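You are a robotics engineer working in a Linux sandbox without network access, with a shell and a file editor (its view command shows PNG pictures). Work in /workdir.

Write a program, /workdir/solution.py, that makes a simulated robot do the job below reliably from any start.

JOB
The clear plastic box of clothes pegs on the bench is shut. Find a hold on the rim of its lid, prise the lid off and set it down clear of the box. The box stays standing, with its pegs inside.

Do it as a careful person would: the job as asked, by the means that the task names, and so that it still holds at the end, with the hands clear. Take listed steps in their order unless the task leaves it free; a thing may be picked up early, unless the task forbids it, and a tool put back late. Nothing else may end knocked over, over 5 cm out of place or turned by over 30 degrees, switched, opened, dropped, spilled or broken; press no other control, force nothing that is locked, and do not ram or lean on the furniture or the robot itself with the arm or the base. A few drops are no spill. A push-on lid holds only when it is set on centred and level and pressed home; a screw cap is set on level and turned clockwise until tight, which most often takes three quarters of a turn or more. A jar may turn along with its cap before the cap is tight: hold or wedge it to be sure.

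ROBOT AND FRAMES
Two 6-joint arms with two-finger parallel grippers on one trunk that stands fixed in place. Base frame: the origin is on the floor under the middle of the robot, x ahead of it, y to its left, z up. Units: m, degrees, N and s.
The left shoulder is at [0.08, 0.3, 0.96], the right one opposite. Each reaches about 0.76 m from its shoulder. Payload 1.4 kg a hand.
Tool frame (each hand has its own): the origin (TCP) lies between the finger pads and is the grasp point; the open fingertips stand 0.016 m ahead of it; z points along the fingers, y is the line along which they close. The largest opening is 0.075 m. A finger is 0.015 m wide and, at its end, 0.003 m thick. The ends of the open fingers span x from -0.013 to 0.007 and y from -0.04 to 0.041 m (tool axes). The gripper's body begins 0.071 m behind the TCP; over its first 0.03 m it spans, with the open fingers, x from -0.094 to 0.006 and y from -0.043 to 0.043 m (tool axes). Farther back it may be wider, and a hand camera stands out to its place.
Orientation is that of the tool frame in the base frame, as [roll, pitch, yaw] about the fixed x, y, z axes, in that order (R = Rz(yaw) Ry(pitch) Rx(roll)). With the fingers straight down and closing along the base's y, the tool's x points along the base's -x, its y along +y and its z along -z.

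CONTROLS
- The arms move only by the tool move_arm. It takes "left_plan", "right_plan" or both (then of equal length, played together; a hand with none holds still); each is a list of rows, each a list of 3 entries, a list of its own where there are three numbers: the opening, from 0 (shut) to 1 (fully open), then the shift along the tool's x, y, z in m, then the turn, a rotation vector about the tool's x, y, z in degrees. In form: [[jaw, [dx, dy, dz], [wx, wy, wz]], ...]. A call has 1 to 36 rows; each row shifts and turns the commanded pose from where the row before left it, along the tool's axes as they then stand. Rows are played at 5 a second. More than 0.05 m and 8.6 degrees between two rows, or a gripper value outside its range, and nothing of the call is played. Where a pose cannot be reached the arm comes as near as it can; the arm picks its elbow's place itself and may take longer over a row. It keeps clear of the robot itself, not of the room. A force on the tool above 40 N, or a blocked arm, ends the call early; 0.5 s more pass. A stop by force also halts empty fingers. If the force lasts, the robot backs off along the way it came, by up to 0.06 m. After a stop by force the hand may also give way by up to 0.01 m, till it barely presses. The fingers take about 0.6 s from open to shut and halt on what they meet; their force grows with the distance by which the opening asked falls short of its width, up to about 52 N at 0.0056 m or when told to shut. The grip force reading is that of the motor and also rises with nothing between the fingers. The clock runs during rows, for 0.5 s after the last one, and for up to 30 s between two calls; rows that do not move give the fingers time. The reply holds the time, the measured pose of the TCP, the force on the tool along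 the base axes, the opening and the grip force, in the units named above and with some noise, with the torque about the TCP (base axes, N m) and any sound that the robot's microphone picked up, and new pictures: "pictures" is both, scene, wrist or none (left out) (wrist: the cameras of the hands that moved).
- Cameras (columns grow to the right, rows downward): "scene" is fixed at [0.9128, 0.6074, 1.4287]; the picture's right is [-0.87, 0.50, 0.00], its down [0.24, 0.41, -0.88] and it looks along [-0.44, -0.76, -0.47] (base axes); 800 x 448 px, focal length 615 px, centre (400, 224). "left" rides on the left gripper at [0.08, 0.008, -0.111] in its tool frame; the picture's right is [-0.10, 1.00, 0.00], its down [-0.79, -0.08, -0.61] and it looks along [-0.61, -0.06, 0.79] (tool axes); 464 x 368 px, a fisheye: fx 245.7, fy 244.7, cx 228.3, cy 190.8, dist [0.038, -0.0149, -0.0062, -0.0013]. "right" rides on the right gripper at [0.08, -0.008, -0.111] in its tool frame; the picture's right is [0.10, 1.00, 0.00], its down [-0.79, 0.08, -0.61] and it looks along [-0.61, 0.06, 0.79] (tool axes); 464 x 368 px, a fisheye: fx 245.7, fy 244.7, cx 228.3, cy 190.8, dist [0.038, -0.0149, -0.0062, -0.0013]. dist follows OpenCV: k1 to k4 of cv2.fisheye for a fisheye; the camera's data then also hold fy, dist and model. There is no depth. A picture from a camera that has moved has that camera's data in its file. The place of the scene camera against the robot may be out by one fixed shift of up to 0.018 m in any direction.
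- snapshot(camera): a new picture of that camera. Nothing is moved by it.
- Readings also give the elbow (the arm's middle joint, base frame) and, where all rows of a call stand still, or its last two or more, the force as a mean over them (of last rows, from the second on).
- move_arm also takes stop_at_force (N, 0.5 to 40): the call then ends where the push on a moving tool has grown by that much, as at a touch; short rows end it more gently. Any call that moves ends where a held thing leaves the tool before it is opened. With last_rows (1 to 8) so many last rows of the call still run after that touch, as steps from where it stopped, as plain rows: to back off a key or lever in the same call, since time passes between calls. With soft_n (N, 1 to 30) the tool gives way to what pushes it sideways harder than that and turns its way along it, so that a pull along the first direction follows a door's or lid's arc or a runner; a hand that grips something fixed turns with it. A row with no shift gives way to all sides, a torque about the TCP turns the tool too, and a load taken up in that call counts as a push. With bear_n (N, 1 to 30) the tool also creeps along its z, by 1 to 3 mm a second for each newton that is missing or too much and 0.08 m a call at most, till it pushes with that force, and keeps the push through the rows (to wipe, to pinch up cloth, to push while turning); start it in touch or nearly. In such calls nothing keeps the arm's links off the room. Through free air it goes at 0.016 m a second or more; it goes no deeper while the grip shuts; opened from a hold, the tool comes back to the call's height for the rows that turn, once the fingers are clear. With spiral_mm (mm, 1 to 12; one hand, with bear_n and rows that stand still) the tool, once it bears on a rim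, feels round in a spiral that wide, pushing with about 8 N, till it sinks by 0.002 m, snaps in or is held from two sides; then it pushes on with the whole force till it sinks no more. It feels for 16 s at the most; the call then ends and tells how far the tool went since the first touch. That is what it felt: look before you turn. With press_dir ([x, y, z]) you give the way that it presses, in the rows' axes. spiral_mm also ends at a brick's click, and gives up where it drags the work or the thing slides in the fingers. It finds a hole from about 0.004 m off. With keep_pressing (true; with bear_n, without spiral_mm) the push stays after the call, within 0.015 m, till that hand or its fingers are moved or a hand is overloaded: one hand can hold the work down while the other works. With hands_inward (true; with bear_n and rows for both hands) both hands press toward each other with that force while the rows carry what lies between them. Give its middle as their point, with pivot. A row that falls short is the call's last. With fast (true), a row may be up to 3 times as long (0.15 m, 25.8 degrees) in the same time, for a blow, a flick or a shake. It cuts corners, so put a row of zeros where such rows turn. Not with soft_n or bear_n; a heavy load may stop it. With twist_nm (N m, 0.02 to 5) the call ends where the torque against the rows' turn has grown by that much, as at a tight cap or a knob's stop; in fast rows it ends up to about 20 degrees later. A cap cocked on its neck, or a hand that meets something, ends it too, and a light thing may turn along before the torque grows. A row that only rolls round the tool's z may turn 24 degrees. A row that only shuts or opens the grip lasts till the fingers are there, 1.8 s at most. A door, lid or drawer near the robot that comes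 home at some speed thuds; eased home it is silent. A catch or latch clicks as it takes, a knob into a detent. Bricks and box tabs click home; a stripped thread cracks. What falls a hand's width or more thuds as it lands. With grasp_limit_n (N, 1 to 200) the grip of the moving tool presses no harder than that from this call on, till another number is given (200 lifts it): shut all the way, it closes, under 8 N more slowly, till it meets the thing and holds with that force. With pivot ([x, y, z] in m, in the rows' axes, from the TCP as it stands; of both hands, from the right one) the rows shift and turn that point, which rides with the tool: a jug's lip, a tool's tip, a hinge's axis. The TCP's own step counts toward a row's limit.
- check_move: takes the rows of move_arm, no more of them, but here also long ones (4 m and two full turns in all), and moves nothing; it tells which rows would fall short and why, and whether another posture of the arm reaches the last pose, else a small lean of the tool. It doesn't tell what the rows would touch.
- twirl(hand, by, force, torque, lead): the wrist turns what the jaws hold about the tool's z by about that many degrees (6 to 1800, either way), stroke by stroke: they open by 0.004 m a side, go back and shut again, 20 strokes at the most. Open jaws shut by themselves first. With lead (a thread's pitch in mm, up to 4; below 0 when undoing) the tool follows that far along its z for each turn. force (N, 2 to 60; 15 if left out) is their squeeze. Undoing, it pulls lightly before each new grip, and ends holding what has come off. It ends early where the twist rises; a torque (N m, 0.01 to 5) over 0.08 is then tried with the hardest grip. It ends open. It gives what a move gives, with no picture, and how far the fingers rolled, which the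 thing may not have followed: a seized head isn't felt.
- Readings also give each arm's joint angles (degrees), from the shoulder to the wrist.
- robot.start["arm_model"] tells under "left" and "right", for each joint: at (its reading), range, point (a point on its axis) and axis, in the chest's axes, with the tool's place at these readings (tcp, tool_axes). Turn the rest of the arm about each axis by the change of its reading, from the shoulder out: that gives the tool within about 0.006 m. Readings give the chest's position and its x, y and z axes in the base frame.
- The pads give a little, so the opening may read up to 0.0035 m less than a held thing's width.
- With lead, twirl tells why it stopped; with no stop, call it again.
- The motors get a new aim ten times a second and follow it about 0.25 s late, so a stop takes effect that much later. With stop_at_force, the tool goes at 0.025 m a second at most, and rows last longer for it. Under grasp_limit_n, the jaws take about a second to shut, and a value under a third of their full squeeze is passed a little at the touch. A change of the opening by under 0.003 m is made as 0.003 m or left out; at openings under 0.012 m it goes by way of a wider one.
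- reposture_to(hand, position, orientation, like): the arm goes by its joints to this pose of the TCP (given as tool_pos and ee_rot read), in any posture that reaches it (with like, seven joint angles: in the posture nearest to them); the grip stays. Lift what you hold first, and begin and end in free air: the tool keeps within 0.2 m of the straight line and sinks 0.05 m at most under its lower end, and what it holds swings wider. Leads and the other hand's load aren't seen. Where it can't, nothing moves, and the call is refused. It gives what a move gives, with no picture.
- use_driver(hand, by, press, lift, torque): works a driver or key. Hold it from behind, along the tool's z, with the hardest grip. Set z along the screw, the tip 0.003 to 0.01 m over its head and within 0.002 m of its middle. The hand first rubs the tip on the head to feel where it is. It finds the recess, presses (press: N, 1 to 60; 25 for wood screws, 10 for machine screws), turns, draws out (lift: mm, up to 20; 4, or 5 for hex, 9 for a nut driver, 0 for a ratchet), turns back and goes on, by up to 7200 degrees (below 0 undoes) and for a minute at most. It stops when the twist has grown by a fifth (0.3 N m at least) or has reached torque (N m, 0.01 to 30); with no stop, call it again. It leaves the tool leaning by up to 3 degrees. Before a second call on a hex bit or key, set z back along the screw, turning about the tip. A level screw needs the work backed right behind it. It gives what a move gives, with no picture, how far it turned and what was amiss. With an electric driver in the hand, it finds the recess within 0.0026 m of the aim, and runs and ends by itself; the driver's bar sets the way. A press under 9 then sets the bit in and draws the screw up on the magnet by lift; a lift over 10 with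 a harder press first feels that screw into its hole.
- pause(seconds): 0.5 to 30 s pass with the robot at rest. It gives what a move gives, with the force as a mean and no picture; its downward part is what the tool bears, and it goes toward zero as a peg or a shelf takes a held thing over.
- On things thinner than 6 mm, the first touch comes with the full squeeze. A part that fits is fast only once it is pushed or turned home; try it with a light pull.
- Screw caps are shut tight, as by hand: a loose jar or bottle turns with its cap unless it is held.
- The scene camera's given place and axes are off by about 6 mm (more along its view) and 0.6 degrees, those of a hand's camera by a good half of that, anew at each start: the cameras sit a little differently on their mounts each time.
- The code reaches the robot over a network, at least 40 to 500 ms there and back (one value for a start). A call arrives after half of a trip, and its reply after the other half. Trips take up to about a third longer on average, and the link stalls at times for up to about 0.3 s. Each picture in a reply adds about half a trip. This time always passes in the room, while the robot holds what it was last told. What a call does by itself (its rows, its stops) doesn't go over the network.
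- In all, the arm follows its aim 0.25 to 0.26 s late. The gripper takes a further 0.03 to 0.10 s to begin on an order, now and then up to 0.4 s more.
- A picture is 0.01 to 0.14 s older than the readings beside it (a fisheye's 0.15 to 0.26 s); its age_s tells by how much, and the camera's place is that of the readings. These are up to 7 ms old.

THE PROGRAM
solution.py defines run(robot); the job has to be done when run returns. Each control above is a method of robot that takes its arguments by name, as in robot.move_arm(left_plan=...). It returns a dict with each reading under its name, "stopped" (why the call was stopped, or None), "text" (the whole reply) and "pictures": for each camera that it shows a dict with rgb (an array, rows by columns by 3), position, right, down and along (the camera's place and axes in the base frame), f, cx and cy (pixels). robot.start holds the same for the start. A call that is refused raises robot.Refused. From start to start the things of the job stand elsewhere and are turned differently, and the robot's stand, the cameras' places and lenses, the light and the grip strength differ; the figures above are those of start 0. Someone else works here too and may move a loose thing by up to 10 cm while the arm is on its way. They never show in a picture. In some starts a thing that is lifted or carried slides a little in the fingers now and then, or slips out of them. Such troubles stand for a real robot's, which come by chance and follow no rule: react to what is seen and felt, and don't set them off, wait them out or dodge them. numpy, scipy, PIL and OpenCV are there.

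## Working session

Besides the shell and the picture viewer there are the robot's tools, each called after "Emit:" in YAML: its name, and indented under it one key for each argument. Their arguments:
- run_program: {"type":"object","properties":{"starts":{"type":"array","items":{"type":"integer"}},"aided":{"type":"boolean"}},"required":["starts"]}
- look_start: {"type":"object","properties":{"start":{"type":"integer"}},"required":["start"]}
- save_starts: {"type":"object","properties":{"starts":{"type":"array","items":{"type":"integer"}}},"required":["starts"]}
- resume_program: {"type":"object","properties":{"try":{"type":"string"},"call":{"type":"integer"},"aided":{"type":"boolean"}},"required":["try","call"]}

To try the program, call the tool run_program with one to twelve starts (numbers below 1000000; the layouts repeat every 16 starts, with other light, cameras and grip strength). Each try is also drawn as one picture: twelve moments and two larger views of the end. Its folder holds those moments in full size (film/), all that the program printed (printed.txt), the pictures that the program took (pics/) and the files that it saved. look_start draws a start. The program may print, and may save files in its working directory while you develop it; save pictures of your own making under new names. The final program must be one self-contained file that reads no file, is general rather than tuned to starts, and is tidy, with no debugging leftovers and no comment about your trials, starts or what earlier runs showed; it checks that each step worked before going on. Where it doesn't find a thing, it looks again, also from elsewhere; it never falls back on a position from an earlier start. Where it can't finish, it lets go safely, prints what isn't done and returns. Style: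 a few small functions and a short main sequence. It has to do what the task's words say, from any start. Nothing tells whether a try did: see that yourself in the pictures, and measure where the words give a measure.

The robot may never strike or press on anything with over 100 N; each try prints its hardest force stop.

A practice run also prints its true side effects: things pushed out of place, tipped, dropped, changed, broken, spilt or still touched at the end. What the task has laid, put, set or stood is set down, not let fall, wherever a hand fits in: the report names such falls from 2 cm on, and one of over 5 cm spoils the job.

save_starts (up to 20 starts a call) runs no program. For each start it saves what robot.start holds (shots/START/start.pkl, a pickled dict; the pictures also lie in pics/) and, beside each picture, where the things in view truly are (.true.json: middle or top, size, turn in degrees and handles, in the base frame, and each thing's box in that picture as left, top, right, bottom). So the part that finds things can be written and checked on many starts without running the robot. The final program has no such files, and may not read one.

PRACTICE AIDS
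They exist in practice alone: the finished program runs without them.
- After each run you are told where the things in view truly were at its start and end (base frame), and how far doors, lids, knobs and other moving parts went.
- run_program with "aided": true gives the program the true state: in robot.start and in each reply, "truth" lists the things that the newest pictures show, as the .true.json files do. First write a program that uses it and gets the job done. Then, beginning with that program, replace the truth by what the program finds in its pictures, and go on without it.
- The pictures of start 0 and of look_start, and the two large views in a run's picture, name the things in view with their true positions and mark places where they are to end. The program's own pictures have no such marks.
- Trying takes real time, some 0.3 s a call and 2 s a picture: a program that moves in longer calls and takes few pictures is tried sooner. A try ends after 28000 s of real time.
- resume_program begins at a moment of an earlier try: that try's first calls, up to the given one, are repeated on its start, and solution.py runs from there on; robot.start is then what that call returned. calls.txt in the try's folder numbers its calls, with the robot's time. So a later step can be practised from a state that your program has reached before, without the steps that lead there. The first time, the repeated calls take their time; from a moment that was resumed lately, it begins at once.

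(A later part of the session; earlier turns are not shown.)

```bash
cd /workdir && cat dev/final.sh && dev/final.sh && wc solution.py && python -m py_compile solution.py && cat solution.py | sed -n 1,330p
```

```text
#!/bin/bash
# the final program: main.py without its log hooks
cd /workdir; grep -vE '^\s+(trace|say|keep|dump|log_look|log_sight|log_lid|log_near)\(' dev/main.py > solution.py; python3 -m py_compile solution.py && wc -l solution.py
914 solution.py
  914  5472 41860 solution.py
"""Prise the lid off the peg box and set it down on the bench, clear of the box.

One hand, the holder, pinches the lid's rim. The other, the prier, pushes on the opposite wall with its
lower fingertip and spreads its jaws, so that the upper finger lifts the rim while the wall is held down.
"""
from dataclasses import dataclass, replace
from itertools import product

import cv2
import numpy as np
from scipy.ndimage import distance_transform_edt, map_coordinates
from scipy.spatial.distance import cdist
from scipy.spatial.transform import Rotation

HANDS = ("left", "right")
UP = np.array([0.0, 0.0, 1.0])
ROUNDS = 10

# The bench and the box, in metres.
BENCH_Z, BENCH_FRONT = 0.835, 0.45
LID_SIZE = np.array([0.184, 0.236])
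BOX_HEIGHT, SKIRT_HEIGHT, LID_THICKNESS = 0.124, 0.118, 0.013
SKIRT_Z = BENCH_Z + SKIRT_HEIGHT
OVERHANG = 0.007
LIFT = 0.085
BITE = 0.018

# The robot.
OPEN = 0.075
HOOK_GAP = 0.059
LEANS = (0.1, 0.05)  # of the prying hand: as the box's wall leans, and with the upper fingertip touching first
PRYING_REACH = 0.68
JOINTS = [0, 1, 3, 4, 5, 6]
STIFFNESS = np.array([80.0, 80.0, 80.0, 10.0, 10.0, 10.0])
FINGER = [(0.016, -0.013, 0.003), (-0.02, -0.04, 0.012), (-0.05, -0.08, 0.024), (-0.071, -0.094, 0.024)]
PALM = (-0.094, -0.044, 0.006), (-0.045, 0.0, 0.045), (-0.071, -0.1, -0.13)
WRIST = (-0.085, -0.005), (-0.04, 0.04), (-0.17, -0.22)
CAMERA = (0.06, 0.1), (-0.025, 0.025), (-0.105, -0.135)


class Failed(Exception):
    """A step did not work."""


# ---------------------------------------------------------------- geometry

def unit(v):
    return np.asarray(v, float) / np.linalg.norm(v)


def level(v):
    return unit(v * [1, 1, 0])


def heading(degrees):
    return np.array([np.cos(np.radians(degrees)), np.sin(np.radians(degrees)), 0.0])


def bearing(v):
    return np.degrees(np.arctan2(v[1], v[0]))


def turned(rotvec):
    return Rotation.from_rotvec(rotvec).as_matrix()


def rotvec(R):
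    return Rotation.from_matrix(R).as_rotvec()


def frame(direction, dip, x):
    """Tool orientation with the fingers along a level direction, dipped by degrees, and the camera towards x."""
    z = unit(direction) * np.cos(np.radians(dip)) - UP * np.sin(np.radians(dip))
    x = unit(x - z * (x @ z))
    return np.column_stack([x, np.cross(z, x), z])


def dipped(R, degrees):
    return turned(unit(np.cross(UP, R[:, 2])) * np.radians(degrees)) @ R


# ---------------------------------------------------------------- the robot

def hand_parts(gap):
    """Points on the two fingers, the palm, the wrist and the camera, in the tool's frame."""
    finger = np.array([[x, gap / 2 + y, z] for z, back, thick in FINGER
                       for x in np.linspace(back, 0.007, 4) for y in (0, thick)])
    return [finger, finger * [1, -1, 1], *(np.array(list(product(*part))) for part in (PALM, WRIST, CAMERA))]


class Arm:
    """One arm: its kinematics, its last readings, their error, and the pose it was last told."""

    def __init__(self, name, start):
        model = start["arm_model"][name]
        chest, origin = np.array(start["chest axes"]).T, np.array(start["chest position"])
        self.name = name
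        self.side = 1 if name == "left" else -1
        self.zero = np.radians(model["at"])[JOINTS]
        self.limits = np.radians(model["range"])[JOINTS].T
        self.points = np.array(model["point"])[JOINTS] @ chest.T + origin
        self.axes = np.array([unit(chest @ a) for a in np.array(model["axis"])[JOINTS]])
        self.tool = chest @ model["tcp"] + origin, turned(rotvec(chest @ np.array(model["tool_axes"]).T))
        self.offset, self.tilt = np.zeros(3), np.eye(3)
        self.lifted_from, self.attempts = None, 0
        self.read(start)
        self.aim = self.p, self.R, OPEN

    def read(self, reply):
        self.p = np.array(reply[self.name + "_tool_pos"])
        self.R = Rotation.from_euler("xyz", reply[self.name + "_ee_rot"], degrees=True).as_matrix()
        self.q = np.radians(reply[self.name + "_joint angles"])[JOINTS]
        self.gap = reply[self.name + "_finger_gap"]

    def rebase(self):
        """Count further moves from where the unloaded tool has come to rest."""
        self.aim = self.p, self.R, self.aim[2]

    def holds_rim(self):
        return -0.006 < self.gap - LID_THICKNESS < 0.004

    def holds_wall(self):
        return 0.001 < self.gap < 0.006

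    def corrected(self, p, R):
        """What the readings say when the tool truly is at p, R."""
        return p + self.offset, self.tilt @ R

    def forward(self, q):
        """Tool position and orientation, and a point on and the direction of each joint's axis."""
        R, t, points, axes = np.eye(3), np.zeros(3), [], []
        for point, axis, turn in zip(self.points, self.axes, turned(self.axes * (q - self.zero)[:, None])):
            points.append(R @ point + t)
            axes.append(R @ axis)
            t, R = t + R @ (point - turn @ point), R @ turn
        return R @ self.tool[0] + t, R @ self.tool[1], np.array(points), np.array(axes)

    def inverse(self, p, R):
        """Joint angles for a tool pose, and by how much they miss it."""
        q = self.q
        for _ in range(40):
            at, facing, points, axes = self.forward(q)
            miss = np.r_[p - at, 0.2 * rotvec(R @ facing.T)]
            if np.linalg.norm(miss) < 1e-4:
                break
            J = np.vstack([np.cross(axes, at - points).T, 0.2 * axes.T])
            step = np.linalg.solve(J.T @ J + 1e-4 * np.eye(6), J.T @ miss)
            q = np.clip(q + step * min(1.0, 0.4 / np.abs(step).max()), *self.limits)
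        return q, np.linalg.norm(miss)

    def reaches(self, p, R):
        """Whether the tool can take a pose with the wrist well away from its singular postures."""
        q, miss = self.inverse(p, R)
        return miss < 0.001 and np.sin(q[4]) > 0.35

    def pushing(self, p, R, force, at):
        """The pose to command so that the soft arm rests at p, R while it pushes with force at a point."""
        q = self.inverse(p, R)[0]
        points, axes = self.forward(q)[2:]
        return self.forward(np.clip(q + np.cross(axes, at - points) @ force / STIFFNESS, *self.limits))[:2]


class Rig:
    """Both arms, moved through absolute poses, and the cameras."""

    def __init__(self, robot):
        self.robot = robot
        self.arms = [Arm(name, robot.start) for name in HANDS]
        self.popped = False
        self.camera_errors = {}

    def move(self, goals, step=0.04, rows=1, hold=0, may_stop=False):
        """Move the arms {arm: (position, orientation, gap)} in straight lines."""
        for arm, (p, R, _) in goals.items():
            shift, turn = np.linalg.norm(p - arm.aim[0]), np.linalg.norm(rotvec(arm.aim[1].T @ R))
            rows = max(rows, int(np.ceil(max(shift / step, np.degrees(turn) / 8))))
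        rows = min(rows, 36 - hold)
        plans = {}
        for arm, (p, R, gap) in goals.items():
            p0, R0, _ = arm.aim
            jaw, turn = min(gap / OPEN, 1.0), rotvec(R0.T @ R) / rows
            plan = [[jaw, ((R0 @ turned(turn * i)).T @ (p - p0) / rows).tolist(), np.degrees(turn).tolist()]
                    for i in range(rows)]
            plans[arm.name + "_plan"] = plan + [[jaw, [0, 0, 0], [0, 0, 0]]] * hold
        reply = self.robot.move_arm(**plans)
        self.popped |= "pop" in reply["text"]
        for arm in self.arms:
            arm.read(reply)
        for arm, goal in goals.items():
            arm.aim = (arm.p, arm.R, goal[2]) if reply["stopped"] else goal
        if reply["stopped"] and not may_stop:
            raise Failed(f"a move was stopped ({reply['stopped']})")

    def view(self, arm=None):
        """A new picture from an arm's camera, or from the scene camera."""
        name = arm.name if arm else "scene"
        return View(self.robot.snapshot(camera=name)["pictures"][name], arm)


# ---------------------------------------------------------------- seeing

def block(lower, upper):
    """Points on the edges of a round-cornered block, each with the normals of the two faces that meet there.

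    lower and upper give its two ends as (width, length, corner radius, height).
    """
    angles = np.radians(np.add.outer([0, 90, 180, 270], [0, 30, 60, 90])).ravel()
    corners = np.repeat([[1, 1], [-1, 1], [-1, -1], [1, -1]], 4, axis=0)
    low, high = (np.c_[corners * (np.array([w, l]) / 2 - r) + r * np.c_[np.cos(angles), np.sin(angles)], [z] * 16]
                 for w, l, r, z in (lower, upper))
    walls = [unit(np.cross(low[i] - low[i - 1], high[i] - low[i])) for i in range(16)]
    samples = []
    for i in range(16):
        for a, b, other in ((low[i - 1], low[i], -UP), (high[i - 1], high[i], UP), (low[i - 1], high[i - 1], walls[i - 1])):
            count = int(np.ceil(np.linalg.norm(b - a) / 0.012))
            samples += [(a + (b - a) * (k + 0.5) / count, walls[i], other) for k in range(count)]
    return np.array(samples)


OPEN_BOX = block((0.147, 0.199, 0.014, 0.0), (0.171, 0.222, 0.021, BOX_HEIGHT))
SHUT_BOX = np.concatenate([OPEN_BOX[OPEN_BOX[:, 0, 2] < SKIRT_HEIGHT],
                           block((*LID_SIZE, 0.022, SKIRT_HEIGHT), (*LID_SIZE - 0.005, 0.02, SKIRT_HEIGHT + LID_THICKNESS))])
LID = block((*LID_SIZE, 0.022, -LID_THICKNESS / 2), (*LID_SIZE - 0.005, 0.02, LID_THICKNESS / 2))
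RIM = np.array([edge[0] for edge in block((*LID_SIZE - 0.013, 0.016, 0.0), (*LID_SIZE, 0.016, 1.0)) if edge[2, 2] == -1])[::2]


def footprint(guess):
    """Places (x, y) that fill the outline of the lid where a guess has it."""
    grid = np.stack(np.meshgrid(*(np.linspace(-1, 1, 15),) * 2), -1).reshape(-1, 2) * LID_SIZE / 2
    return guess[:2] + grid @ turned(UP * guess[2])[:2, :2].T


def clearance(one, other):
    return cdist(footprint(one), footprint(other)).min()


def way(box, to):
    """The shift and the least turn (x, y, yaw) that take the box from one place to another."""
    return np.array([*to[:2] - box[:2], (to[2] - box[2] + np.pi / 2) % np.pi - np.pi / 2])


def near(box, other, metres, degrees):
    x, y, yaw = way(box, other)
    return np.hypot(x, y) < metres and abs(yaw) < np.radians(degrees)


def lid_axes(lids):
    """The axes of lid poses, which are (x, y, z) of the middle, tilts about x and y, and yaw."""
    return turned(lids[..., 3:] * [1, 1, 0]) @ turned(lids[..., 3:] * UP)


def resting_poses(box):
    """Poses in which a fallen lid can rest: leaning on the box's rim, or level on the box or on the bench."""
    def extent(angle):
        return 0.022 + np.abs([np.cos(np.radians(angle)), np.sin(np.radians(angle))]) @ (LID_SIZE / 2 - 0.022)

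    poses = []
    for side, spin, tilt in product(range(0, 360, 10), range(0, 180, 10), np.radians(range(28, 71, 6))):
        if (side % 90 == 0 or spin % 90 == 0) and 2 * extent(spin) * np.sin(tilt) > BOX_HEIGHT - 0.02:
            out, edge = (heading(np.degrees(box[2]) + side + angle) for angle in (0, 90))
            run = extent(side) - OVERHANG + (BOX_HEIGHT + 0.004) / np.tan(tilt) - extent(spin) * np.cos(tilt)
            middle = [*box[:2], BENCH_Z + extent(spin) * np.sin(tilt)] + out * run
            poses += [[*middle + edge * shift, *edge[:2] * tilt, box[2] + np.radians(side + spin)]
                      for shift in np.arange(-0.12, 0.125, 0.015)]
    for shift in product(np.arange(-0.15, 0.155, 0.015), np.arange(-0.42, 0.425, 0.015)):
        height = SKIRT_HEIGHT + 0.003 if all(np.abs(shift @ turned(UP * box[2])[:2, :2]) < LID_SIZE / 2) else 0.0
        poses += [[*box[:2] + shift, BENCH_Z + height + LID_THICKNESS / 2, 0, 0, yaw] for yaw in np.radians(range(0, 180, 10))]
    return np.array(poses)


def climb(score, guess, spread, seed):
    """Improve a guess by a random search that narrows as it goes; score is also told how far (0 to 1) it has narrowed."""
    random, spread = np.random.default_rng(seed), np.diag(np.square(spread))
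    for narrowed in np.linspace(0, 1, 24):
        tries = random.multivariate_normal(guess, spread, 250)
        best = tries[np.argsort(-score(tries, narrowed))[:30]]
        spread = 0.4 * spread + 0.6 * (best - guess).T @ (best - guess) / len(best)
        guess = best.mean(axis=0)
    return guess


class View:
    """A picture in which the clear plastic is found by its outline: it tints what lies behind it violet.

    A guess is (x, y, yaw) of a model on the bench, then the camera's errors: tilts about x and y, and height.
    """

    def __init__(self, picture, arm):
        self.picture, self.arm, self.trusted = picture, arm, False
        self.position = np.array(picture["position"])
        self.axes = np.array([picture["right"], picture["down"], picture["along"]])
        self.doubt = np.array([0.05, 0.05, 0.012] if arm else [0.01, 0.01, 0.012])
        self.colour = np.log(cv2.GaussianBlur(picture["rgb"].astype(np.float32), (0, 0), 1.0) + 12)
        if arm:
            self.colour[self.own_hand()] = np.nan
        tint, darkness = self.colour[..., 2] - self.colour[..., 1], -0.5 * self.colour[..., 1]
        self.cues = np.stack([tint, darkness, tint + 0.5 * darkness], axis=-1)

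    def pixels(self, rays):
        """Rows and columns at which directions in the camera's axes are seen."""
        x, y, z = rays.T
        picture = self.picture
        scale = 1 / np.maximum(z, 1e-3)
        if self.arm:
            r = np.hypot(x, y) + 1e-9
            angle = np.minimum(np.arctan2(r, z), 1.4)
            scale = angle * np.polyval([*picture["dist"][::-1], 1], angle ** 2) / r
        return picture["cy"] + picture.get("fy", picture["f"]) * y * scale, picture["cx"] + picture["f"] * x * scale

    def sample(self, image, rays, layers):
        return map_coordinates(image, np.broadcast_arrays(*self.pixels(rays), layers), order=1, cval=np.nan)

    def own_hand(self):
        arm, mask = self.arm, np.zeros(self.colour.shape[:2], np.uint8)
        for part in hand_parts(arm.gap)[:3]:
            rows, columns = self.pixels((part @ arm.R.T + arm.p - self.position) @ self.axes.T)
            cv2.fillConvexPoly(mask, cv2.convexHull(np.c_[columns, rows].astype(np.int32)), 1)
        return cv2.dilate(mask, np.ones((7, 7), np.uint8)) > 0

    def place(self, guesses):
        """Where each guess puts the model in the frame of the camera's given place: its foot and its axes."""
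        tilt = turned(np.c_[guesses[:, 3:5], np.zeros(len(guesses))])
        foot = np.c_[guesses[:, :2], BENCH_Z + guesses[:, 5]]
        return self.position + np.einsum("nij,nj->ni", tilt, foot - self.position), tilt @ turned(guesses[:, 2:3] * UP)

    def contrast(self, model, foot, R, probe, unseen):
        """How well (up to 1) the tint falls off across the model's outline in each place; hidden parts count as unseen."""
        points, one, other = model.transpose(1, 0, 2)
        eye = np.einsum("nij,ni->nj", R, self.position - foot)
        facing = [eye @ normal.T > np.sum(points * normal, axis=1) for normal in (one, other)]
```

```bash
cd /workdir && sed -n 330,640p solution.py
```

```text
        facing = [eye @ normal.T > np.sum(points * normal, axis=1) for normal in (one, other)]
        guess, edge = np.nonzero(facing[0] != facing[1])
        outward = (one + other) / np.linalg.norm(one + other, axis=1, keepdims=True)
        to_camera = (self.axes @ R)[guess]
        ray = np.einsum("nij,nj->ni", to_camera, points[edge] - eye[guess])
        step = np.einsum("nij,nj->ni", to_camera, outward[edge]) * probe
        skirt = (np.isclose(points[:, 2], SKIRT_HEIGHT) & (other[:, 2] == -1))[edge]
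        fall = self.sample(self.cues, ray - step, skirt) - self.sample(self.cues, ray + step, skirt)
        fall = np.nan_to_num(np.tanh(fall / 0.07), nan=unseen)
        return np.bincount(guess, fall, len(foot)) / np.maximum(np.bincount(guess, minlength=len(foot)), 1)

    def refine(self, model, guess, seed):
        """A better guess, with its score."""
        pixel = np.linalg.norm(self.position - [*guess[:2], BENCH_Z]) / self.picture["f"]

        def score(tries, narrowed):
            outline = self.contrast(model, *self.place(tries), 0.012 * (1.5 * pixel / 0.012) ** narrowed, 0.7 * narrowed ** 0.5)
            return outline - 0.003 * np.sum((tries[:, 3:] / self.doubt) ** 2, axis=1)

        guess = climb(score, guess, [0.012, 0.012, 0.12, *self.doubt * 0.7], seed)
        return guess, self.contrast(model, *self.place(guess[None]), 2.5 * pixel, 0.4)[0]

    def fit(self, model, guess):
        return max((self.refine(model, guess, seed) for seed in range(3)), key=lambda f: f[1])

    def search(self, model):
        """The best guess for a model on the part of the bench that the arms reach, with its score."""
        xs, ys = np.arange(0.47, 0.8, 0.02), np.arange(-0.35, 0.42, 0.02)
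        grid = np.stack(np.meshgrid(xs, ys, np.radians(np.arange(0, 180, 15)), 0, 0, 0), -1).reshape(-1, 6)
        score = self.contrast(model, *self.place(grid), 0.014, 0.0)
        found = []
        for seed in range(6):
            guess = grid[np.argmax(score)]
            found.append(self.refine(model, guess, seed))
            alike = np.abs(np.sin(grid[:, 2] - guess[2])) < 0.6
            score[alike & (np.linalg.norm(grid[:, :2] - guess[:2], axis=1) < 0.05)] = -1
        return self.fit(model, max(found, key=lambda f: f[1])[0])

    def correct(self, guess, box):
        """Take out the camera's errors, known from its earlier guess at the box and from where all the cameras had it."""
        (foot,), (R,) = self.place(guess[None])
        error = R @ turned(UP * (guess[2] + way(guess, box)[2])).T
        self.position, self.axes = [*box[:2], BENCH_Z] + (self.position - foot) @ error, self.axes @ error
        self.doubt, self.trusted = np.array([0.004, 0.004, 0.004]), True
        return self

    def band(self, lids, probe, every=1):
        """How well (up to 1) a dark, tinted band runs along the rim of each lid pose."""
        to_camera = lid_axes(lids).transpose(0, 2, 1) @ self.axes.T
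        ray = ((lids[:, :3] - self.position) @ self.axes.T)[:, None] + RIM[::every] @ to_camera
        step = np.cross(ray, np.gradient(RIM, axis=0)[::every] @ to_camera)
        step *= probe / np.linalg.norm(step, axis=2, keepdims=True)
        one, middle, other = (self.sample(self.cues, ray + k * step, 2) for k in (-1, 0, 1))
        return np.nan_to_num(np.tanh((middle - np.maximum(one, other)) / 0.025), nan=0.1).clip(-0.3).mean(axis=0)

    def fit_lid(self, lid):
        """A better pose for a lid that is seen from close by, with its score."""
        doubt = np.repeat([0.02, 0.1], 3)

        def score(tries, narrowed):
            outline = self.contrast(LID, tries[:, :3], lid_axes(tries), 0.012 / 6 ** narrowed, 0.5 * narrowed ** 0.5)
            strayed = np.sum(((tries - lid) / doubt) ** 2, axis=1)
            return outline + 0.4 * self.band(tries, 0.018 - 0.006 * narrowed) - 0.005 * strayed

        fits = np.array([climb(score, lid, 0.8 * doubt, seed) for seed in range(6)])
        return max(zip(fits, score(fits, 1)), key=lambda f: f[1])

    def likeness(self, other, guess):
        """How alike (up to 1) another view is at the pixels where this one shows the box's floor with the pegs."""
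        foot, R = self.place(guess[None])
        floor = 0.75 * footprint(np.zeros(3)) @ R[0, :, :2].T + foot
        tints = np.array([view.sample(view.cues, (floor - self.position) @ self.axes.T, 0) for view in (self, other)])
        return np.corrcoef(tints[:, np.isfinite(tints).all(axis=0)])[0, 1]

    def room(self, places):
        """How far each place (x, y) is from anything but bare bench."""
        cell, corner = 0.005, places.min(axis=0) - 0.03
        shape = ((places.max(axis=0) + 0.03 - corner) / cell).astype(int)
        points = np.c_[corner + np.indices(shape).reshape(2, -1).T * cell, np.full(shape.prod(), BENCH_Z)]
        rays = (points - self.position) @ self.axes.T
        colour = np.column_stack([self.sample(self.colour, rays, layer) for layer in range(3)])
        cells = tuple(((places - corner) / cell).round().astype(int).T)
        colour -= np.nanmedian(colour.reshape(*shape, 3)[cells], axis=0)
        light = colour.mean(axis=1)
        bare = (np.abs(light) < 0.3) & (np.linalg.norm(colour - light[:, None], axis=1) < 0.08)
        return distance_transform_edt(bare.reshape(shape), cell)[cells]


def search_lid(views, box):
    """The resting pose of the lid that fits all the views best, with its score."""
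    def score(tries, narrowed, every=1):
        return np.mean([view.band(tries, 0.018 - 0.006 * narrowed, every) for view in views], axis=0)

    shifts = np.r_[np.eye(6)[:2], -np.eye(6)[:2], np.zeros((1, 6))] * 0.01
    poses, fits = resting_poses(box) + shifts[:, None], []
    rough = np.concatenate([score(part, 0, every=2) for part in poses])
    poses = poses.reshape(-1, 6)
    for seed in range(12):
        lid = poses[np.argmax(rough)]
        fits.append(climb(score, lid, [0.009, 0.009, 0.009, 0.06, 0.06, 0.08], seed))
        rough[(np.linalg.norm(poses[:, :3] - lid[:3], axis=1) < 0.035) & (np.abs(np.sin(poses[:, 5] - lid[5])) < 0.4)] = -1
    return max(zip(fits, score(np.array(fits), 1)), key=lambda f: f[1])


# ---------------------------------------------------------------- poses

def best_azimuth(centre):
    """The line across the box along which the two arms push best against each other."""
    return 90 + 1.1 * bearing(centre)


@dataclass
class Grip:
    """How the hands take the box. across points from the prier's wall to the holder's, along away from the robot."""

    holder: Arm
    prier: Arm
    centre: np.ndarray
    azimuth: float
    crosswise: int

    @property
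    def across(self):
        return self.holder.side * heading(self.azimuth)

    @property
    def along(self):
        return heading(self.azimuth - 90)

    @property
    def skew(self):
        return (self.azimuth - best_azimuth(self.centre)) * self.holder.side

    @property
    def width(self):
        return LID_SIZE[self.crosswise]

    def guess(self):
        return np.array([*self.centre[:2], np.radians(self.azimuth + 90 * self.crosswise), 0, 0, 0])

    def at(self, guess):
        return replace(self, centre=np.array([*guess[:2], 0.0]), azimuth=np.degrees(guess[2]) - 90 * self.crosswise)

    def moved(self, by):
        return self.at(self.guess()[:3] + by)


def all_grips(rig, box):
    return [Grip(holder, prier, np.array([*box[:2], 0.0]), np.degrees(box[2]) % 180 - 90 * quarters, quarters % 2)
            for holder, prier in (rig.arms, rig.arms[::-1]) for quarters in range(-2, 3)]


def choose_grip(rig, box):
    """The grip within reach for which the box has to be turned least; a holder that has failed gives way to the other."""
    def cost(grip):
        return abs(grip.skew - 3) + 3000 * grip.holder.inverse(*pinch_pose(grip))[1] + 25 * grip.holder.attempts

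    return min((grip for grip in all_grips(rig, box) if -8 < grip.skew < 75), key=cost)


def prying_place(grip):
    """The box slid and turned no more than the prier needs."""
    shoulder = grip.prier.points[0]
    x = np.clip(0.63, grip.centre[0] - 0.04, grip.centre[0])
    room = np.sqrt(max(PRYING_REACH ** 2 - (x - shoulder[0]) ** 2, 0.06))
    slid = replace(grip, centre=np.array([x, np.clip(grip.centre[1], shoulder[1] - room, shoulder[1] + room), 0.0]))
    return replace(slid, azimuth=grip.azimuth + (np.clip(slid.skew, 0, 7) - slid.skew) * grip.holder.side)


def free_spots(grip, box, home, view):
    """Places for the held lid on the holder's side, clear of where the box is and where it belongs, the barest first."""
    side = grip.holder.side
    spots = [replace(grip, centre=np.array([x, box[1] + side * y, 0.0]), azimuth=90 + side * turn)
             for x in np.arange(0.54, 0.73, 0.015) for y in (0.28, 0.31, 0.34, 0.37) for turn in range(0, 91, 15)]
    spots = [spot for spot in spots if clearance(spot.guess(), box) > 0.075 and clearance(spot.guess(), home) > 0.055]
    if not spots:
        return []
    places = np.array([footprint(spot.guess()) for spot in spots])
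    crowding = np.exp(-view.room(places.reshape(-1, 2)) / 0.015).reshape(len(spots), -1)
    # Near the bench's front edge the lid may stand out a little; behind, it would rest on other things.
    crowding *= np.where(places[..., 0] < places[..., 0].mean(axis=1, keepdims=True), 0.2, 1.0)
    effort = [0.03 * abs(spot.centre[1] - box[1]) + 0.001 * np.linalg.norm(spot.across - grip.across) for spot in spots]
    return [spots[i] for i in np.argsort(crowding.mean(axis=1) + 0.1 * crowding.max(axis=1) + effort)]


def look_pose(arm, again=False):
    if again:
        return np.array([0.37, 0.2 * arm.side, 1.17]), frame(heading(-12 * arm.side), 62, -UP), OPEN
    return np.array([0.39, 0.33 * arm.side, 1.12]), frame(heading(-30 * arm.side), 58, -UP), OPEN


def pinch_pose(grip):
    """The holder's pose with its fingers above and below the rim, their slanting edges along the wall."""
    R = frame(-grip.across + grip.along * np.tan(np.radians(33)), 3, grip.along)
    tip = grip.centre + grip.across * (grip.width / 2 - OVERHANG) + UP * (SKIRT_Z + LID_THICKNESS / 2)
    return tip - R @ [-0.009, 0, 0.016], R


def laying_poses(grip, spot):
    """The holder's poses with the lifted lid over a spot, its far edge on the bench, for letting go, and clear of it."""
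    arm = grip.holder
    turn = turned(UP * np.radians(spot.azimuth - grip.azimuth))
    p, R = spot.centre + arm.offset + turn @ (arm.aim[0] - arm.offset - grip.centre), turn @ arm.aim[1]
    low = np.array([p[0], p[1], BENCH_Z + 0.042 + arm.offset[2]])
    clear = low - level(R[:, 2]) * 0.05
    return (p, R), (low, dipped(R, 13)), (low + UP * 0.003, dipped(R, 20)), (clear + UP * 0.003, dipped(R, 20))


def wall_pose(grip):
    """The holder's pose with its fingers astride the wall of the open box."""
    top = grip.centre + grip.across * (grip.width / 2 - OVERHANG) + UP * (BENCH_Z + BOX_HEIGHT)
    return top - grip.along * (LID_SIZE[1 - grip.crosswise] / 2 - 0.07) - UP * 0.012, frame(grip.along, 28, -UP)


def choose_wall(rig, box, home):
    """The grip on a wall that stays within reach, and most nearly in line with the arm, as the box is slid home."""
    def awkwardness(grip):
        arm, poses = grip.holder, (wall_pose(grip), wall_pose(grip.moved(way(box, home))))
        return max(20 * arm.inverse(p + UP * height, R)[1] - unit(p - arm.points[0]) @ R[:, 2]
                   for (p, R), height in product(poses, (0, 0.07)))

    return min((grip for grip in all_grips(rig, box) if grip.along[0] > 0), key=awkwardness)


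def pry_pose(grip, gap, lean=LEANS[0]):
    """The prier's pose with its fingertips at the wall, the upper one right under the rim."""
    slant = np.radians(np.clip(26 + 1.2 * grip.skew, 25, 50))
    R = frame(grip.across + grip.along * np.tan(slant), 0, grip.across + UP * lean)
    tip = grip.centre - grip.across * (grip.width / 2 - OVERHANG) - grip.along * 0.02 + UP * (SKIRT_Z - 0.004)
    return tip - R @ fingertip(R, gap, 1), R


def fingertip(R, gap, upper):
    """The corner of the prier's upper (1) or lower (-1) fingertip that meets the wall, in the tool's frame."""
    return np.array([0.005, upper * np.sign(R[2, 1]) * gap / 2, 0.016])


def upper_tip(arm):
    return arm.p + arm.R @ fingertip(arm.R, arm.gap, 1)


def hover_pose(p, R, outward):
    """A pose short of a working pose, from which the hand's camera sees the box."""
    return p - R[:, 2] * 0.04 + outward * 0.04 + UP * 0.045, dipped(R, 11), OPEN


def rim_holds():
    """Ways to pinch a loose lid, in its own frame: the side taken, in quarter turns, and the tool's pose."""
    for quarters, hand, slant, shift in product(range(4), (1, -1), (0, 30, -25), (0, 0.05, -0.05)):
        out, along = heading(90 * quarters), hand * heading(90 * quarters + 90)
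        R = frame(along * np.tan(np.radians(slant)) - out, 0, along)
        yield quarters, (out * (LID_SIZE[quarters % 2] / 2 - BITE) + along * shift - R @ [-0.003, 0, 0.016], R)


def at_lid(lid, pose):
    return lid[:3] + lid_axes(lid) @ pose[0], lid_axes(lid) @ pose[1]


def retake_poses(lid, hold):
    """The poses for looking at a fallen lid, for coming up to it, for pinching it, and with it lifted and level."""
    p, R = hold
    lifted = np.array([*lid[:2], SKIRT_Z + LIFT, 0, 0, lid[5]])
    return (*(at_lid(lid, pose) for pose in (hover_pose(p, R, -R[:, 2]), (p - R[:, 2] * 0.045, R), hold)), at_lid(lifted, hold))


def hand_room(p, R, box):
    """How far the half open hand is from the box, and from the bench."""
    points = p + np.vstack(hand_parts(0.05)) @ R.T
    from_box = np.abs((points - [*box[:2], BENCH_Z]) @ turned(UP * box[2])) - [*LID_SIZE / 2 - OVERHANG, BOX_HEIGHT]
    return from_box.max(axis=1).min(), np.maximum(points[:, 2] - BENCH_Z, BENCH_FRONT - points[:, 0]).min()


def choose_hold(rig, lid, box):
    """The hold on a fallen lid that leaves the hand most room, with the grip that it gives."""
    options = []
    for arm, (quarters, hold) in product(rig.arms, rim_holds()):
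        poses = retake_poses(lid, hold)
        room = min(min(hand_room(*poses[0], box)) - 0.015, *hand_room(*poses[2], box), 0.03)
        grip = Grip(arm, None, lid[:3] * [1, 1, 0], np.degrees(lid[5]) + 90 * quarters + 90 * (1 - arm.side), quarters % 2)
        if room > -0.015:
            options.append((room - 0.06 * np.linalg.norm(poses[0][0] - arm.p), grip, hold, poses))
    for _, grip, hold, poses in sorted(options, key=lambda option: -option[0]):
        if all(grip.holder.reaches(*pose) for pose in poses):
            return grip, hold
    raise Failed("no hold on the fallen lid is within reach")


# ---------------------------------------------------------------- steps

def look(rig, again):
    """Views of the bench from all three cameras."""
    for arm in rig.arms:
        arm.rebase()
    rig.move({arm: look_pose(arm, again) for arm in rig.arms}, hold=1, may_stop=True)
    return {arm: rig.view(arm) for arm in (None, *rig.arms)}


def surveys(rig, model):
    """Each look, from one place and then another, in which two cameras agree on the box: the box, and the views."""
    for again in (False, True):
        views, errors = look(rig, again), rig.camera_errors.setdefault(again, {})
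        for arm, error in errors.items():
            views[arm].correct(*error)
        found = {arm: view.search(model) for arm, view in views.items()}
        for box, best in sorted(found.values(), key=lambda f: -f[1]):
            agreed = [arm for arm in views if near(found[arm][0], box, 0.05, 16)]
            sure = {arm: found[arm][0] for arm in agreed if found[arm][1] > 0.6}
            if best > 0.6 and len(agreed) > 1:
                box = box[:3] + np.mean([way(box, guess) for guess in sure.values()], axis=0)
                for arm in sure.keys() - errors.keys():
                    errors[arm] = sure[arm], box
```

```bash
cd /workdir && sed -n 640,914p solution.py
```

```text
                    errors[arm] = sure[arm], box
                    views[arm].correct(*errors[arm])
                yield box, views
                break


def find_box(rig):
    for box, views in surveys(rig, SHUT_BOX):
        return box, views
    raise Failed("the shut box is not to be seen")


def find_lid(rig):
    """Where the loose lid and the open box are."""
    for box, views in surveys(rig, OPEN_BOX):
        lid, score = search_lid([view for view in views.values() if view.trusted], box)
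        if score > 0.38:
            return lid, box
    raise Failed("the lid and the open box are not to be seen")


def sight(rig, arm, grip, least, model=SHUT_BOX):
    """Measure the box from close by, and with it the error of the arm's readings."""
    view = rig.view(arm)
    guess, score = view.fit(model, grip.guess())
    if score < least or np.linalg.norm(guess[:2] - grip.centre[:2]) > 0.05:
        raise Failed("the box is not where it was")
    arm.tilt = turned([*guess[3:5], 0])
    lever = arm.p + arm.R[:, 2] * 0.05 - view.position
    arm.offset = arm.tilt @ lever - lever + UP * guess[5]
    arm.rebase()
    return grip.at(guess)


def check_hold(arm):
    if not arm.holds_rim():
        raise Failed("no hold on the rim")


def approach(rig, grip):
    """Bring the holder near the lid's rim; gives the grip as measured from there."""
    grip.holder.attempts += 1
    rig.move({grip.holder: hover_pose(*pinch_pose(grip), grip.across)}, hold=2)
    return sight(rig, grip.holder, grip, 0.64)


def pinch_rim(rig, grip):
    """Take the lid's rim between the holder's fingers."""
    arm = grip.holder
    p, R = arm.corrected(*pinch_pose(grip))
    p = p - UP * 0.005
    rig.move({arm: (p + grip.across * 0.025, R, 0.045)}, step=0.02, hold=1)
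    arm.rebase()
    rig.move({arm: (p - grip.across * 0.02, R, 0.045)}, step=0.01)
    rig.move({arm: (p - grip.across * 0.025, R, 0.0)}, rows=5)
    check_hold(arm)
    rig.move({arm: (p + UP * 0.003, R, 0.0)}, step=0.008)


def slide_box(rig, grip, to, down=0.0):
    """Slide and turn the held box on the bench, bearing down on it a little."""
    arm = grip.holder
    p, R, _ = arm.aim
    middle, angle = grip.centre + arm.offset, to.azimuth - grip.azimuth
    for part in np.linspace(0, 1, int(abs(angle) / 20) + 2)[1:]:
        turn = turned(UP * np.radians(angle * part))
        rig.move({arm: (middle + turn @ (p - middle) + (to.centre - grip.centre) * part - UP * down, turn @ R, 0.0)}, step=0.008)


def squeeze(rig, grip, rest, push, lift, gap, low):
    """The prier pushes on the wall, as if at low under its upper fingertip, and lifts; the holder bears against it."""
    holder, prier = grip.holder, grip.prier
    (hp, hR), (tip, R) = rest[holder], rest[prier]
    if push:
        if not holder.holds_rim():
            return
        tip = tip + grip.across * np.clip((upper_tip(prier) - tip) @ grip.across, -0.03, 0.03)
    force = grip.across * push + UP * lift
    goals = {prier: (*prier.pushing(tip - R @ fingertip(R, gap, 1), R, prier.tilt @ force, tip - UP * low), gap),
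             holder: (*holder.pushing(hp, hR, holder.tilt @ -force, hp + hR @ [-0.025, 0, 0]), 0.0)}
    rig.move(goals, step=0.012, rows=3, hold=1, may_stop=True)


def hook_rim(rig, grip, gap, lean):
    """Set the prier's fingertips on the wall and slide them up to the rim; gives where both hands rest."""
    holder, prier = grip.holder, grip.prier
    p, R = prier.corrected(*pry_pose(grip, gap, lean))
    below = UP * 0.011
    rig.move({prier: (p - below - grip.across * 0.025, R, gap)}, step=0.02, hold=1)
    prier.rebase()
    rig.move({prier: (p - below, R, gap)}, step=0.012)
    tip = p + R @ fingertip(R, gap, 1)
    rest = {holder: holder.aim[:2], prier: (tip - below, R)}
    squeeze(rig, grip, rest, 7, 0, gap, gap / 2)
    rest[prier] = tip + UP * 0.006, R
    for lift in (5, 7, 9):
        squeeze(rig, grip, rest, 5, lift, gap, gap / 2)
        if upper_tip(prier)[2] > tip[2] + 0.002:
            break
    return rest


def has_slipped(prier, place, gap):
    """Whether the upper fingertip has left its place, or has risen past the rim with the jaws meeting nothing."""
    shift = upper_tip(prier) - place
    return np.linalg.norm(shift) > 0.025 or (shift[2] > 0.005 and prier.gap > gap + 0.0003)


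def prise(rig, grip):
    """Spread the prier's jaws under the rim, harder and harder, until the lid is heard to pop or the fingertip slips."""
    prier = grip.prier
    rig.move({prier: hover_pose(*pry_pose(grip, HOOK_GAP), -grip.across)}, hold=2)
    grip = sight(rig, prier, grip, 0.52)
    rest = hook_rim(rig, grip, HOOK_GAP, LEANS[(grip.holder.attempts - 1) % 2])
    for push, gap in ((13, 0.0645), (19, 0.068), (26, 0.0715), (31, OPEN)):
        squeeze(rig, grip, rest, push, push * OPEN / grip.width + 3, gap, gap + 0.015)
        if rig.popped or has_slipped(prier, rest[prier][0], gap):
            break
    squeeze(rig, grip, rest, 0, 0, gap, 0)
    rig.move({prier: hover_pose(*prier.corrected(*pry_pose(grip, OPEN)), -grip.across)}, step=0.02, hold=1)
    check_hold(grip.holder)


def back_off(rig, arm):
    """Open a hand and take it back and up, out of the way."""
    arm.rebase()
    p, R, _ = arm.aim
    if p[2] < SKIRT_Z + 0.035:
        back = p - level(R[:, 2]) * 0.06 + UP * 0.025
        for to in (p, back, np.array([back[0], back[1], SKIRT_Z + 0.08])):
            rig.move({arm: (to, R, max(arm.gap, 0.045))}, step=0.015, rows=3, may_stop=True)
    rig.move({arm: look_pose(arm)}, may_stop=True)


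def loosen_lid(rig, grip, back):
    """Bring the box round to the prier, prise the lid loose, and slide the box back to where it belongs."""
    place = prying_place(back)
    slide_box(rig, grip, place)
    check_hold(grip.holder)
    try:
        prise(rig, place)
    finally:
        back_off(rig, grip.prier)
        if grip.holder.holds_rim():
            slide_box(rig, place, back, down=0.008)


def lift_lid(rig, grip):
    """Lift the lid and see that the box stays behind; gives the grip as the lid now lies in the fingers."""
    arm = grip.holder
    arm.rebase()
    p, R = arm.lifted_from = arm.aim[:2]
    before = rig.view(arm)
    guess = before.fit(SHUT_BOX, grip.guess())[0]
    rig.move({arm: (p + UP * LIFT, R, 0.0)}, step=0.012)
    check_hold(arm)
    rig.popped = before.likeness(rig.view(arm), guess) < 0.7
    if not rig.popped:
        raise Failed("the lid is still fast on the box")
    return grip.at(guess)


def set_down(rig, grip, box, home, view):
    """Lay the lid on the barest spot that is within reach."""
    arm = grip.holder
    plans = (laying_poses(grip, spot) for spot in free_spots(grip, box, home, view))
    plan = next((plan for plan in plans if all(hand_room(*pose, box)[0] > 0.06 and arm.reaches(*pose) for pose in plan)), None)
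    if not plan:
        raise Failed("no room for the lid within reach")
    over, low, tipped, clear = plan
    rig.move({arm: (*over, 0.0)}, step=0.025)
    check_hold(arm)
    rig.move({arm: (*low, 0.0)}, step=0.015, hold=1, may_stop=True)
    check_hold(arm)
    arm.lifted_from = None
    rig.move({arm: (*tipped, OPEN)}, rows=5, may_stop=True)
    rig.move({arm: (*clear, OPEN)}, step=0.008, may_stop=True)


def bite(rig, arm, places, R, gap, holds):
    """Shut the fingers at one place after another, until they have a hold."""
    arm.rebase()
    for p in places:
        rig.move({arm: (*arm.aim[:2], gap)})
        rig.move({arm: (p, R, gap)}, step=0.012, hold=1)
        rig.move({arm: (p, R, 0.0)}, rows=5)
        if holds():
            return
    raise Failed("the fingers shut on nothing")


def retake_lid(rig, lid, box):
    """Pinch the rim of a fallen lid, lift it and hold it level; gives the grip."""
    grip, hold = choose_hold(rig, lid, box)
    arm = grip.holder
    p, R = retake_poses(lid, hold)[0]
    rig.move({arm: (p + UP * 0.07, R, OPEN)})
    rig.move({arm: (p, R, OPEN)}, step=0.02, hold=2)
    view = rig.view(arm)
    seen, score = view.fit_lid(lid)
    if score < 0.65:
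        raise Failed("the lid is not where it was")
    arm.offset = UP * (seen[2] - lid[2])
    _, short, (p, R), lifted = retake_poses(seen, hold)
    arm.rebase()
    rig.move({arm: (*short, 0.05)}, step=0.012, hold=1)
    bite(rig, arm, (p + R[:, 2] * 0.008, p + R[:, 2] * 0.028), R, 0.05, arm.holds_rim)
    arm.lifted_from = arm.aim[:2]
    rig.move({arm: (lifted[0] + arm.offset, lifted[1], 0.0)}, step=0.012)
    check_hold(arm)
    return replace(grip, centre=seen[:3] * [1, 1, 0], azimuth=grip.azimuth + np.degrees(seen[5] - lid[5]))


def put_back(rig, box, home):
    """Take the open box by a wall and slide it to where it stood."""
    grip = choose_wall(rig, box, home)
    arm = grip.holder
    p, R = wall_pose(grip)
    rig.move({arm: (p - grip.along * 0.08 + UP * 0.09, dipped(R, 30), OPEN)}, hold=2)
    grip = sight(rig, arm, grip, 0.5, OPEN_BOX)
    p, R = arm.corrected(*wall_pose(grip))
    rig.move({arm: (p + UP * 0.07, R, OPEN)}, hold=2)
    bite(rig, arm, (p, p - UP * 0.018), R, OPEN, arm.holds_wall)
    slide_box(rig, grip, grip.moved(way(box, home)))
    p, R, _ = arm.aim
    for height in (0, 0.07):
        rig.move({arm: (p + UP * height, R, OPEN)}, step=0.02, rows=3)


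def lies_clear(lid, box):
    return lid[2] < BENCH_Z + 0.03 and clearance(lid[[0, 1, 5]], box) > 0.02


def let_go(rig):
    """Put back what a hand has lifted, and take both hands out of the way."""
    for arm in rig.arms:
        if arm.lifted_from and arm.holds_rim():
            p, R = arm.lifted_from
            for height in (LIFT, 0):
                rig.move({arm: (p + UP * height, R, 0.0)}, step=0.012, may_stop=True)
        arm.lifted_from = None
        back_off(rig, arm)


def run(robot):
    """Take the lid off and lay it down; then look, and put right what is amiss. home is where the box was found."""
    rig, home = Rig(robot), None
    for _ in range(ROUNDS):
        try:
            if home is None or not rig.popped:
                box, bench = find_box(rig)
                grip = approach(rig, choose_grip(rig, box))
                pinch_rim(rig, grip)
                box = box if near(box, grip.guess(), 0.03, 12) else grip.guess()[:3]
                home = box if home is None else home
                back = grip.moved(way(box, home))
                loosen_lid(rig, grip, back)
                grip = lift_lid(rig, back)
                set_down(rig, grip, grip.guess(), home, bench[grip.holder])
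            lid, box = find_lid(rig)
            if not lies_clear(lid, box):
                grip = retake_lid(rig, lid, box)
                set_down(rig, grip, box, home, bench[grip.holder])
            elif not near(box, home, 0.032, 20):
                put_back(rig, box, home)
            else:
                print("Done: the lid lies on the bench, clear of the box.")
                return
        except (Failed, robot.Refused) as why:
            print(f"Letting go: {why}.")
            let_go(rig)
    if rig.popped:
        print("Not done: the lid is loose, but it is not seen lying clear with the box in its place.")
    else:
        print("Not done: the lid is still on the box.")
```

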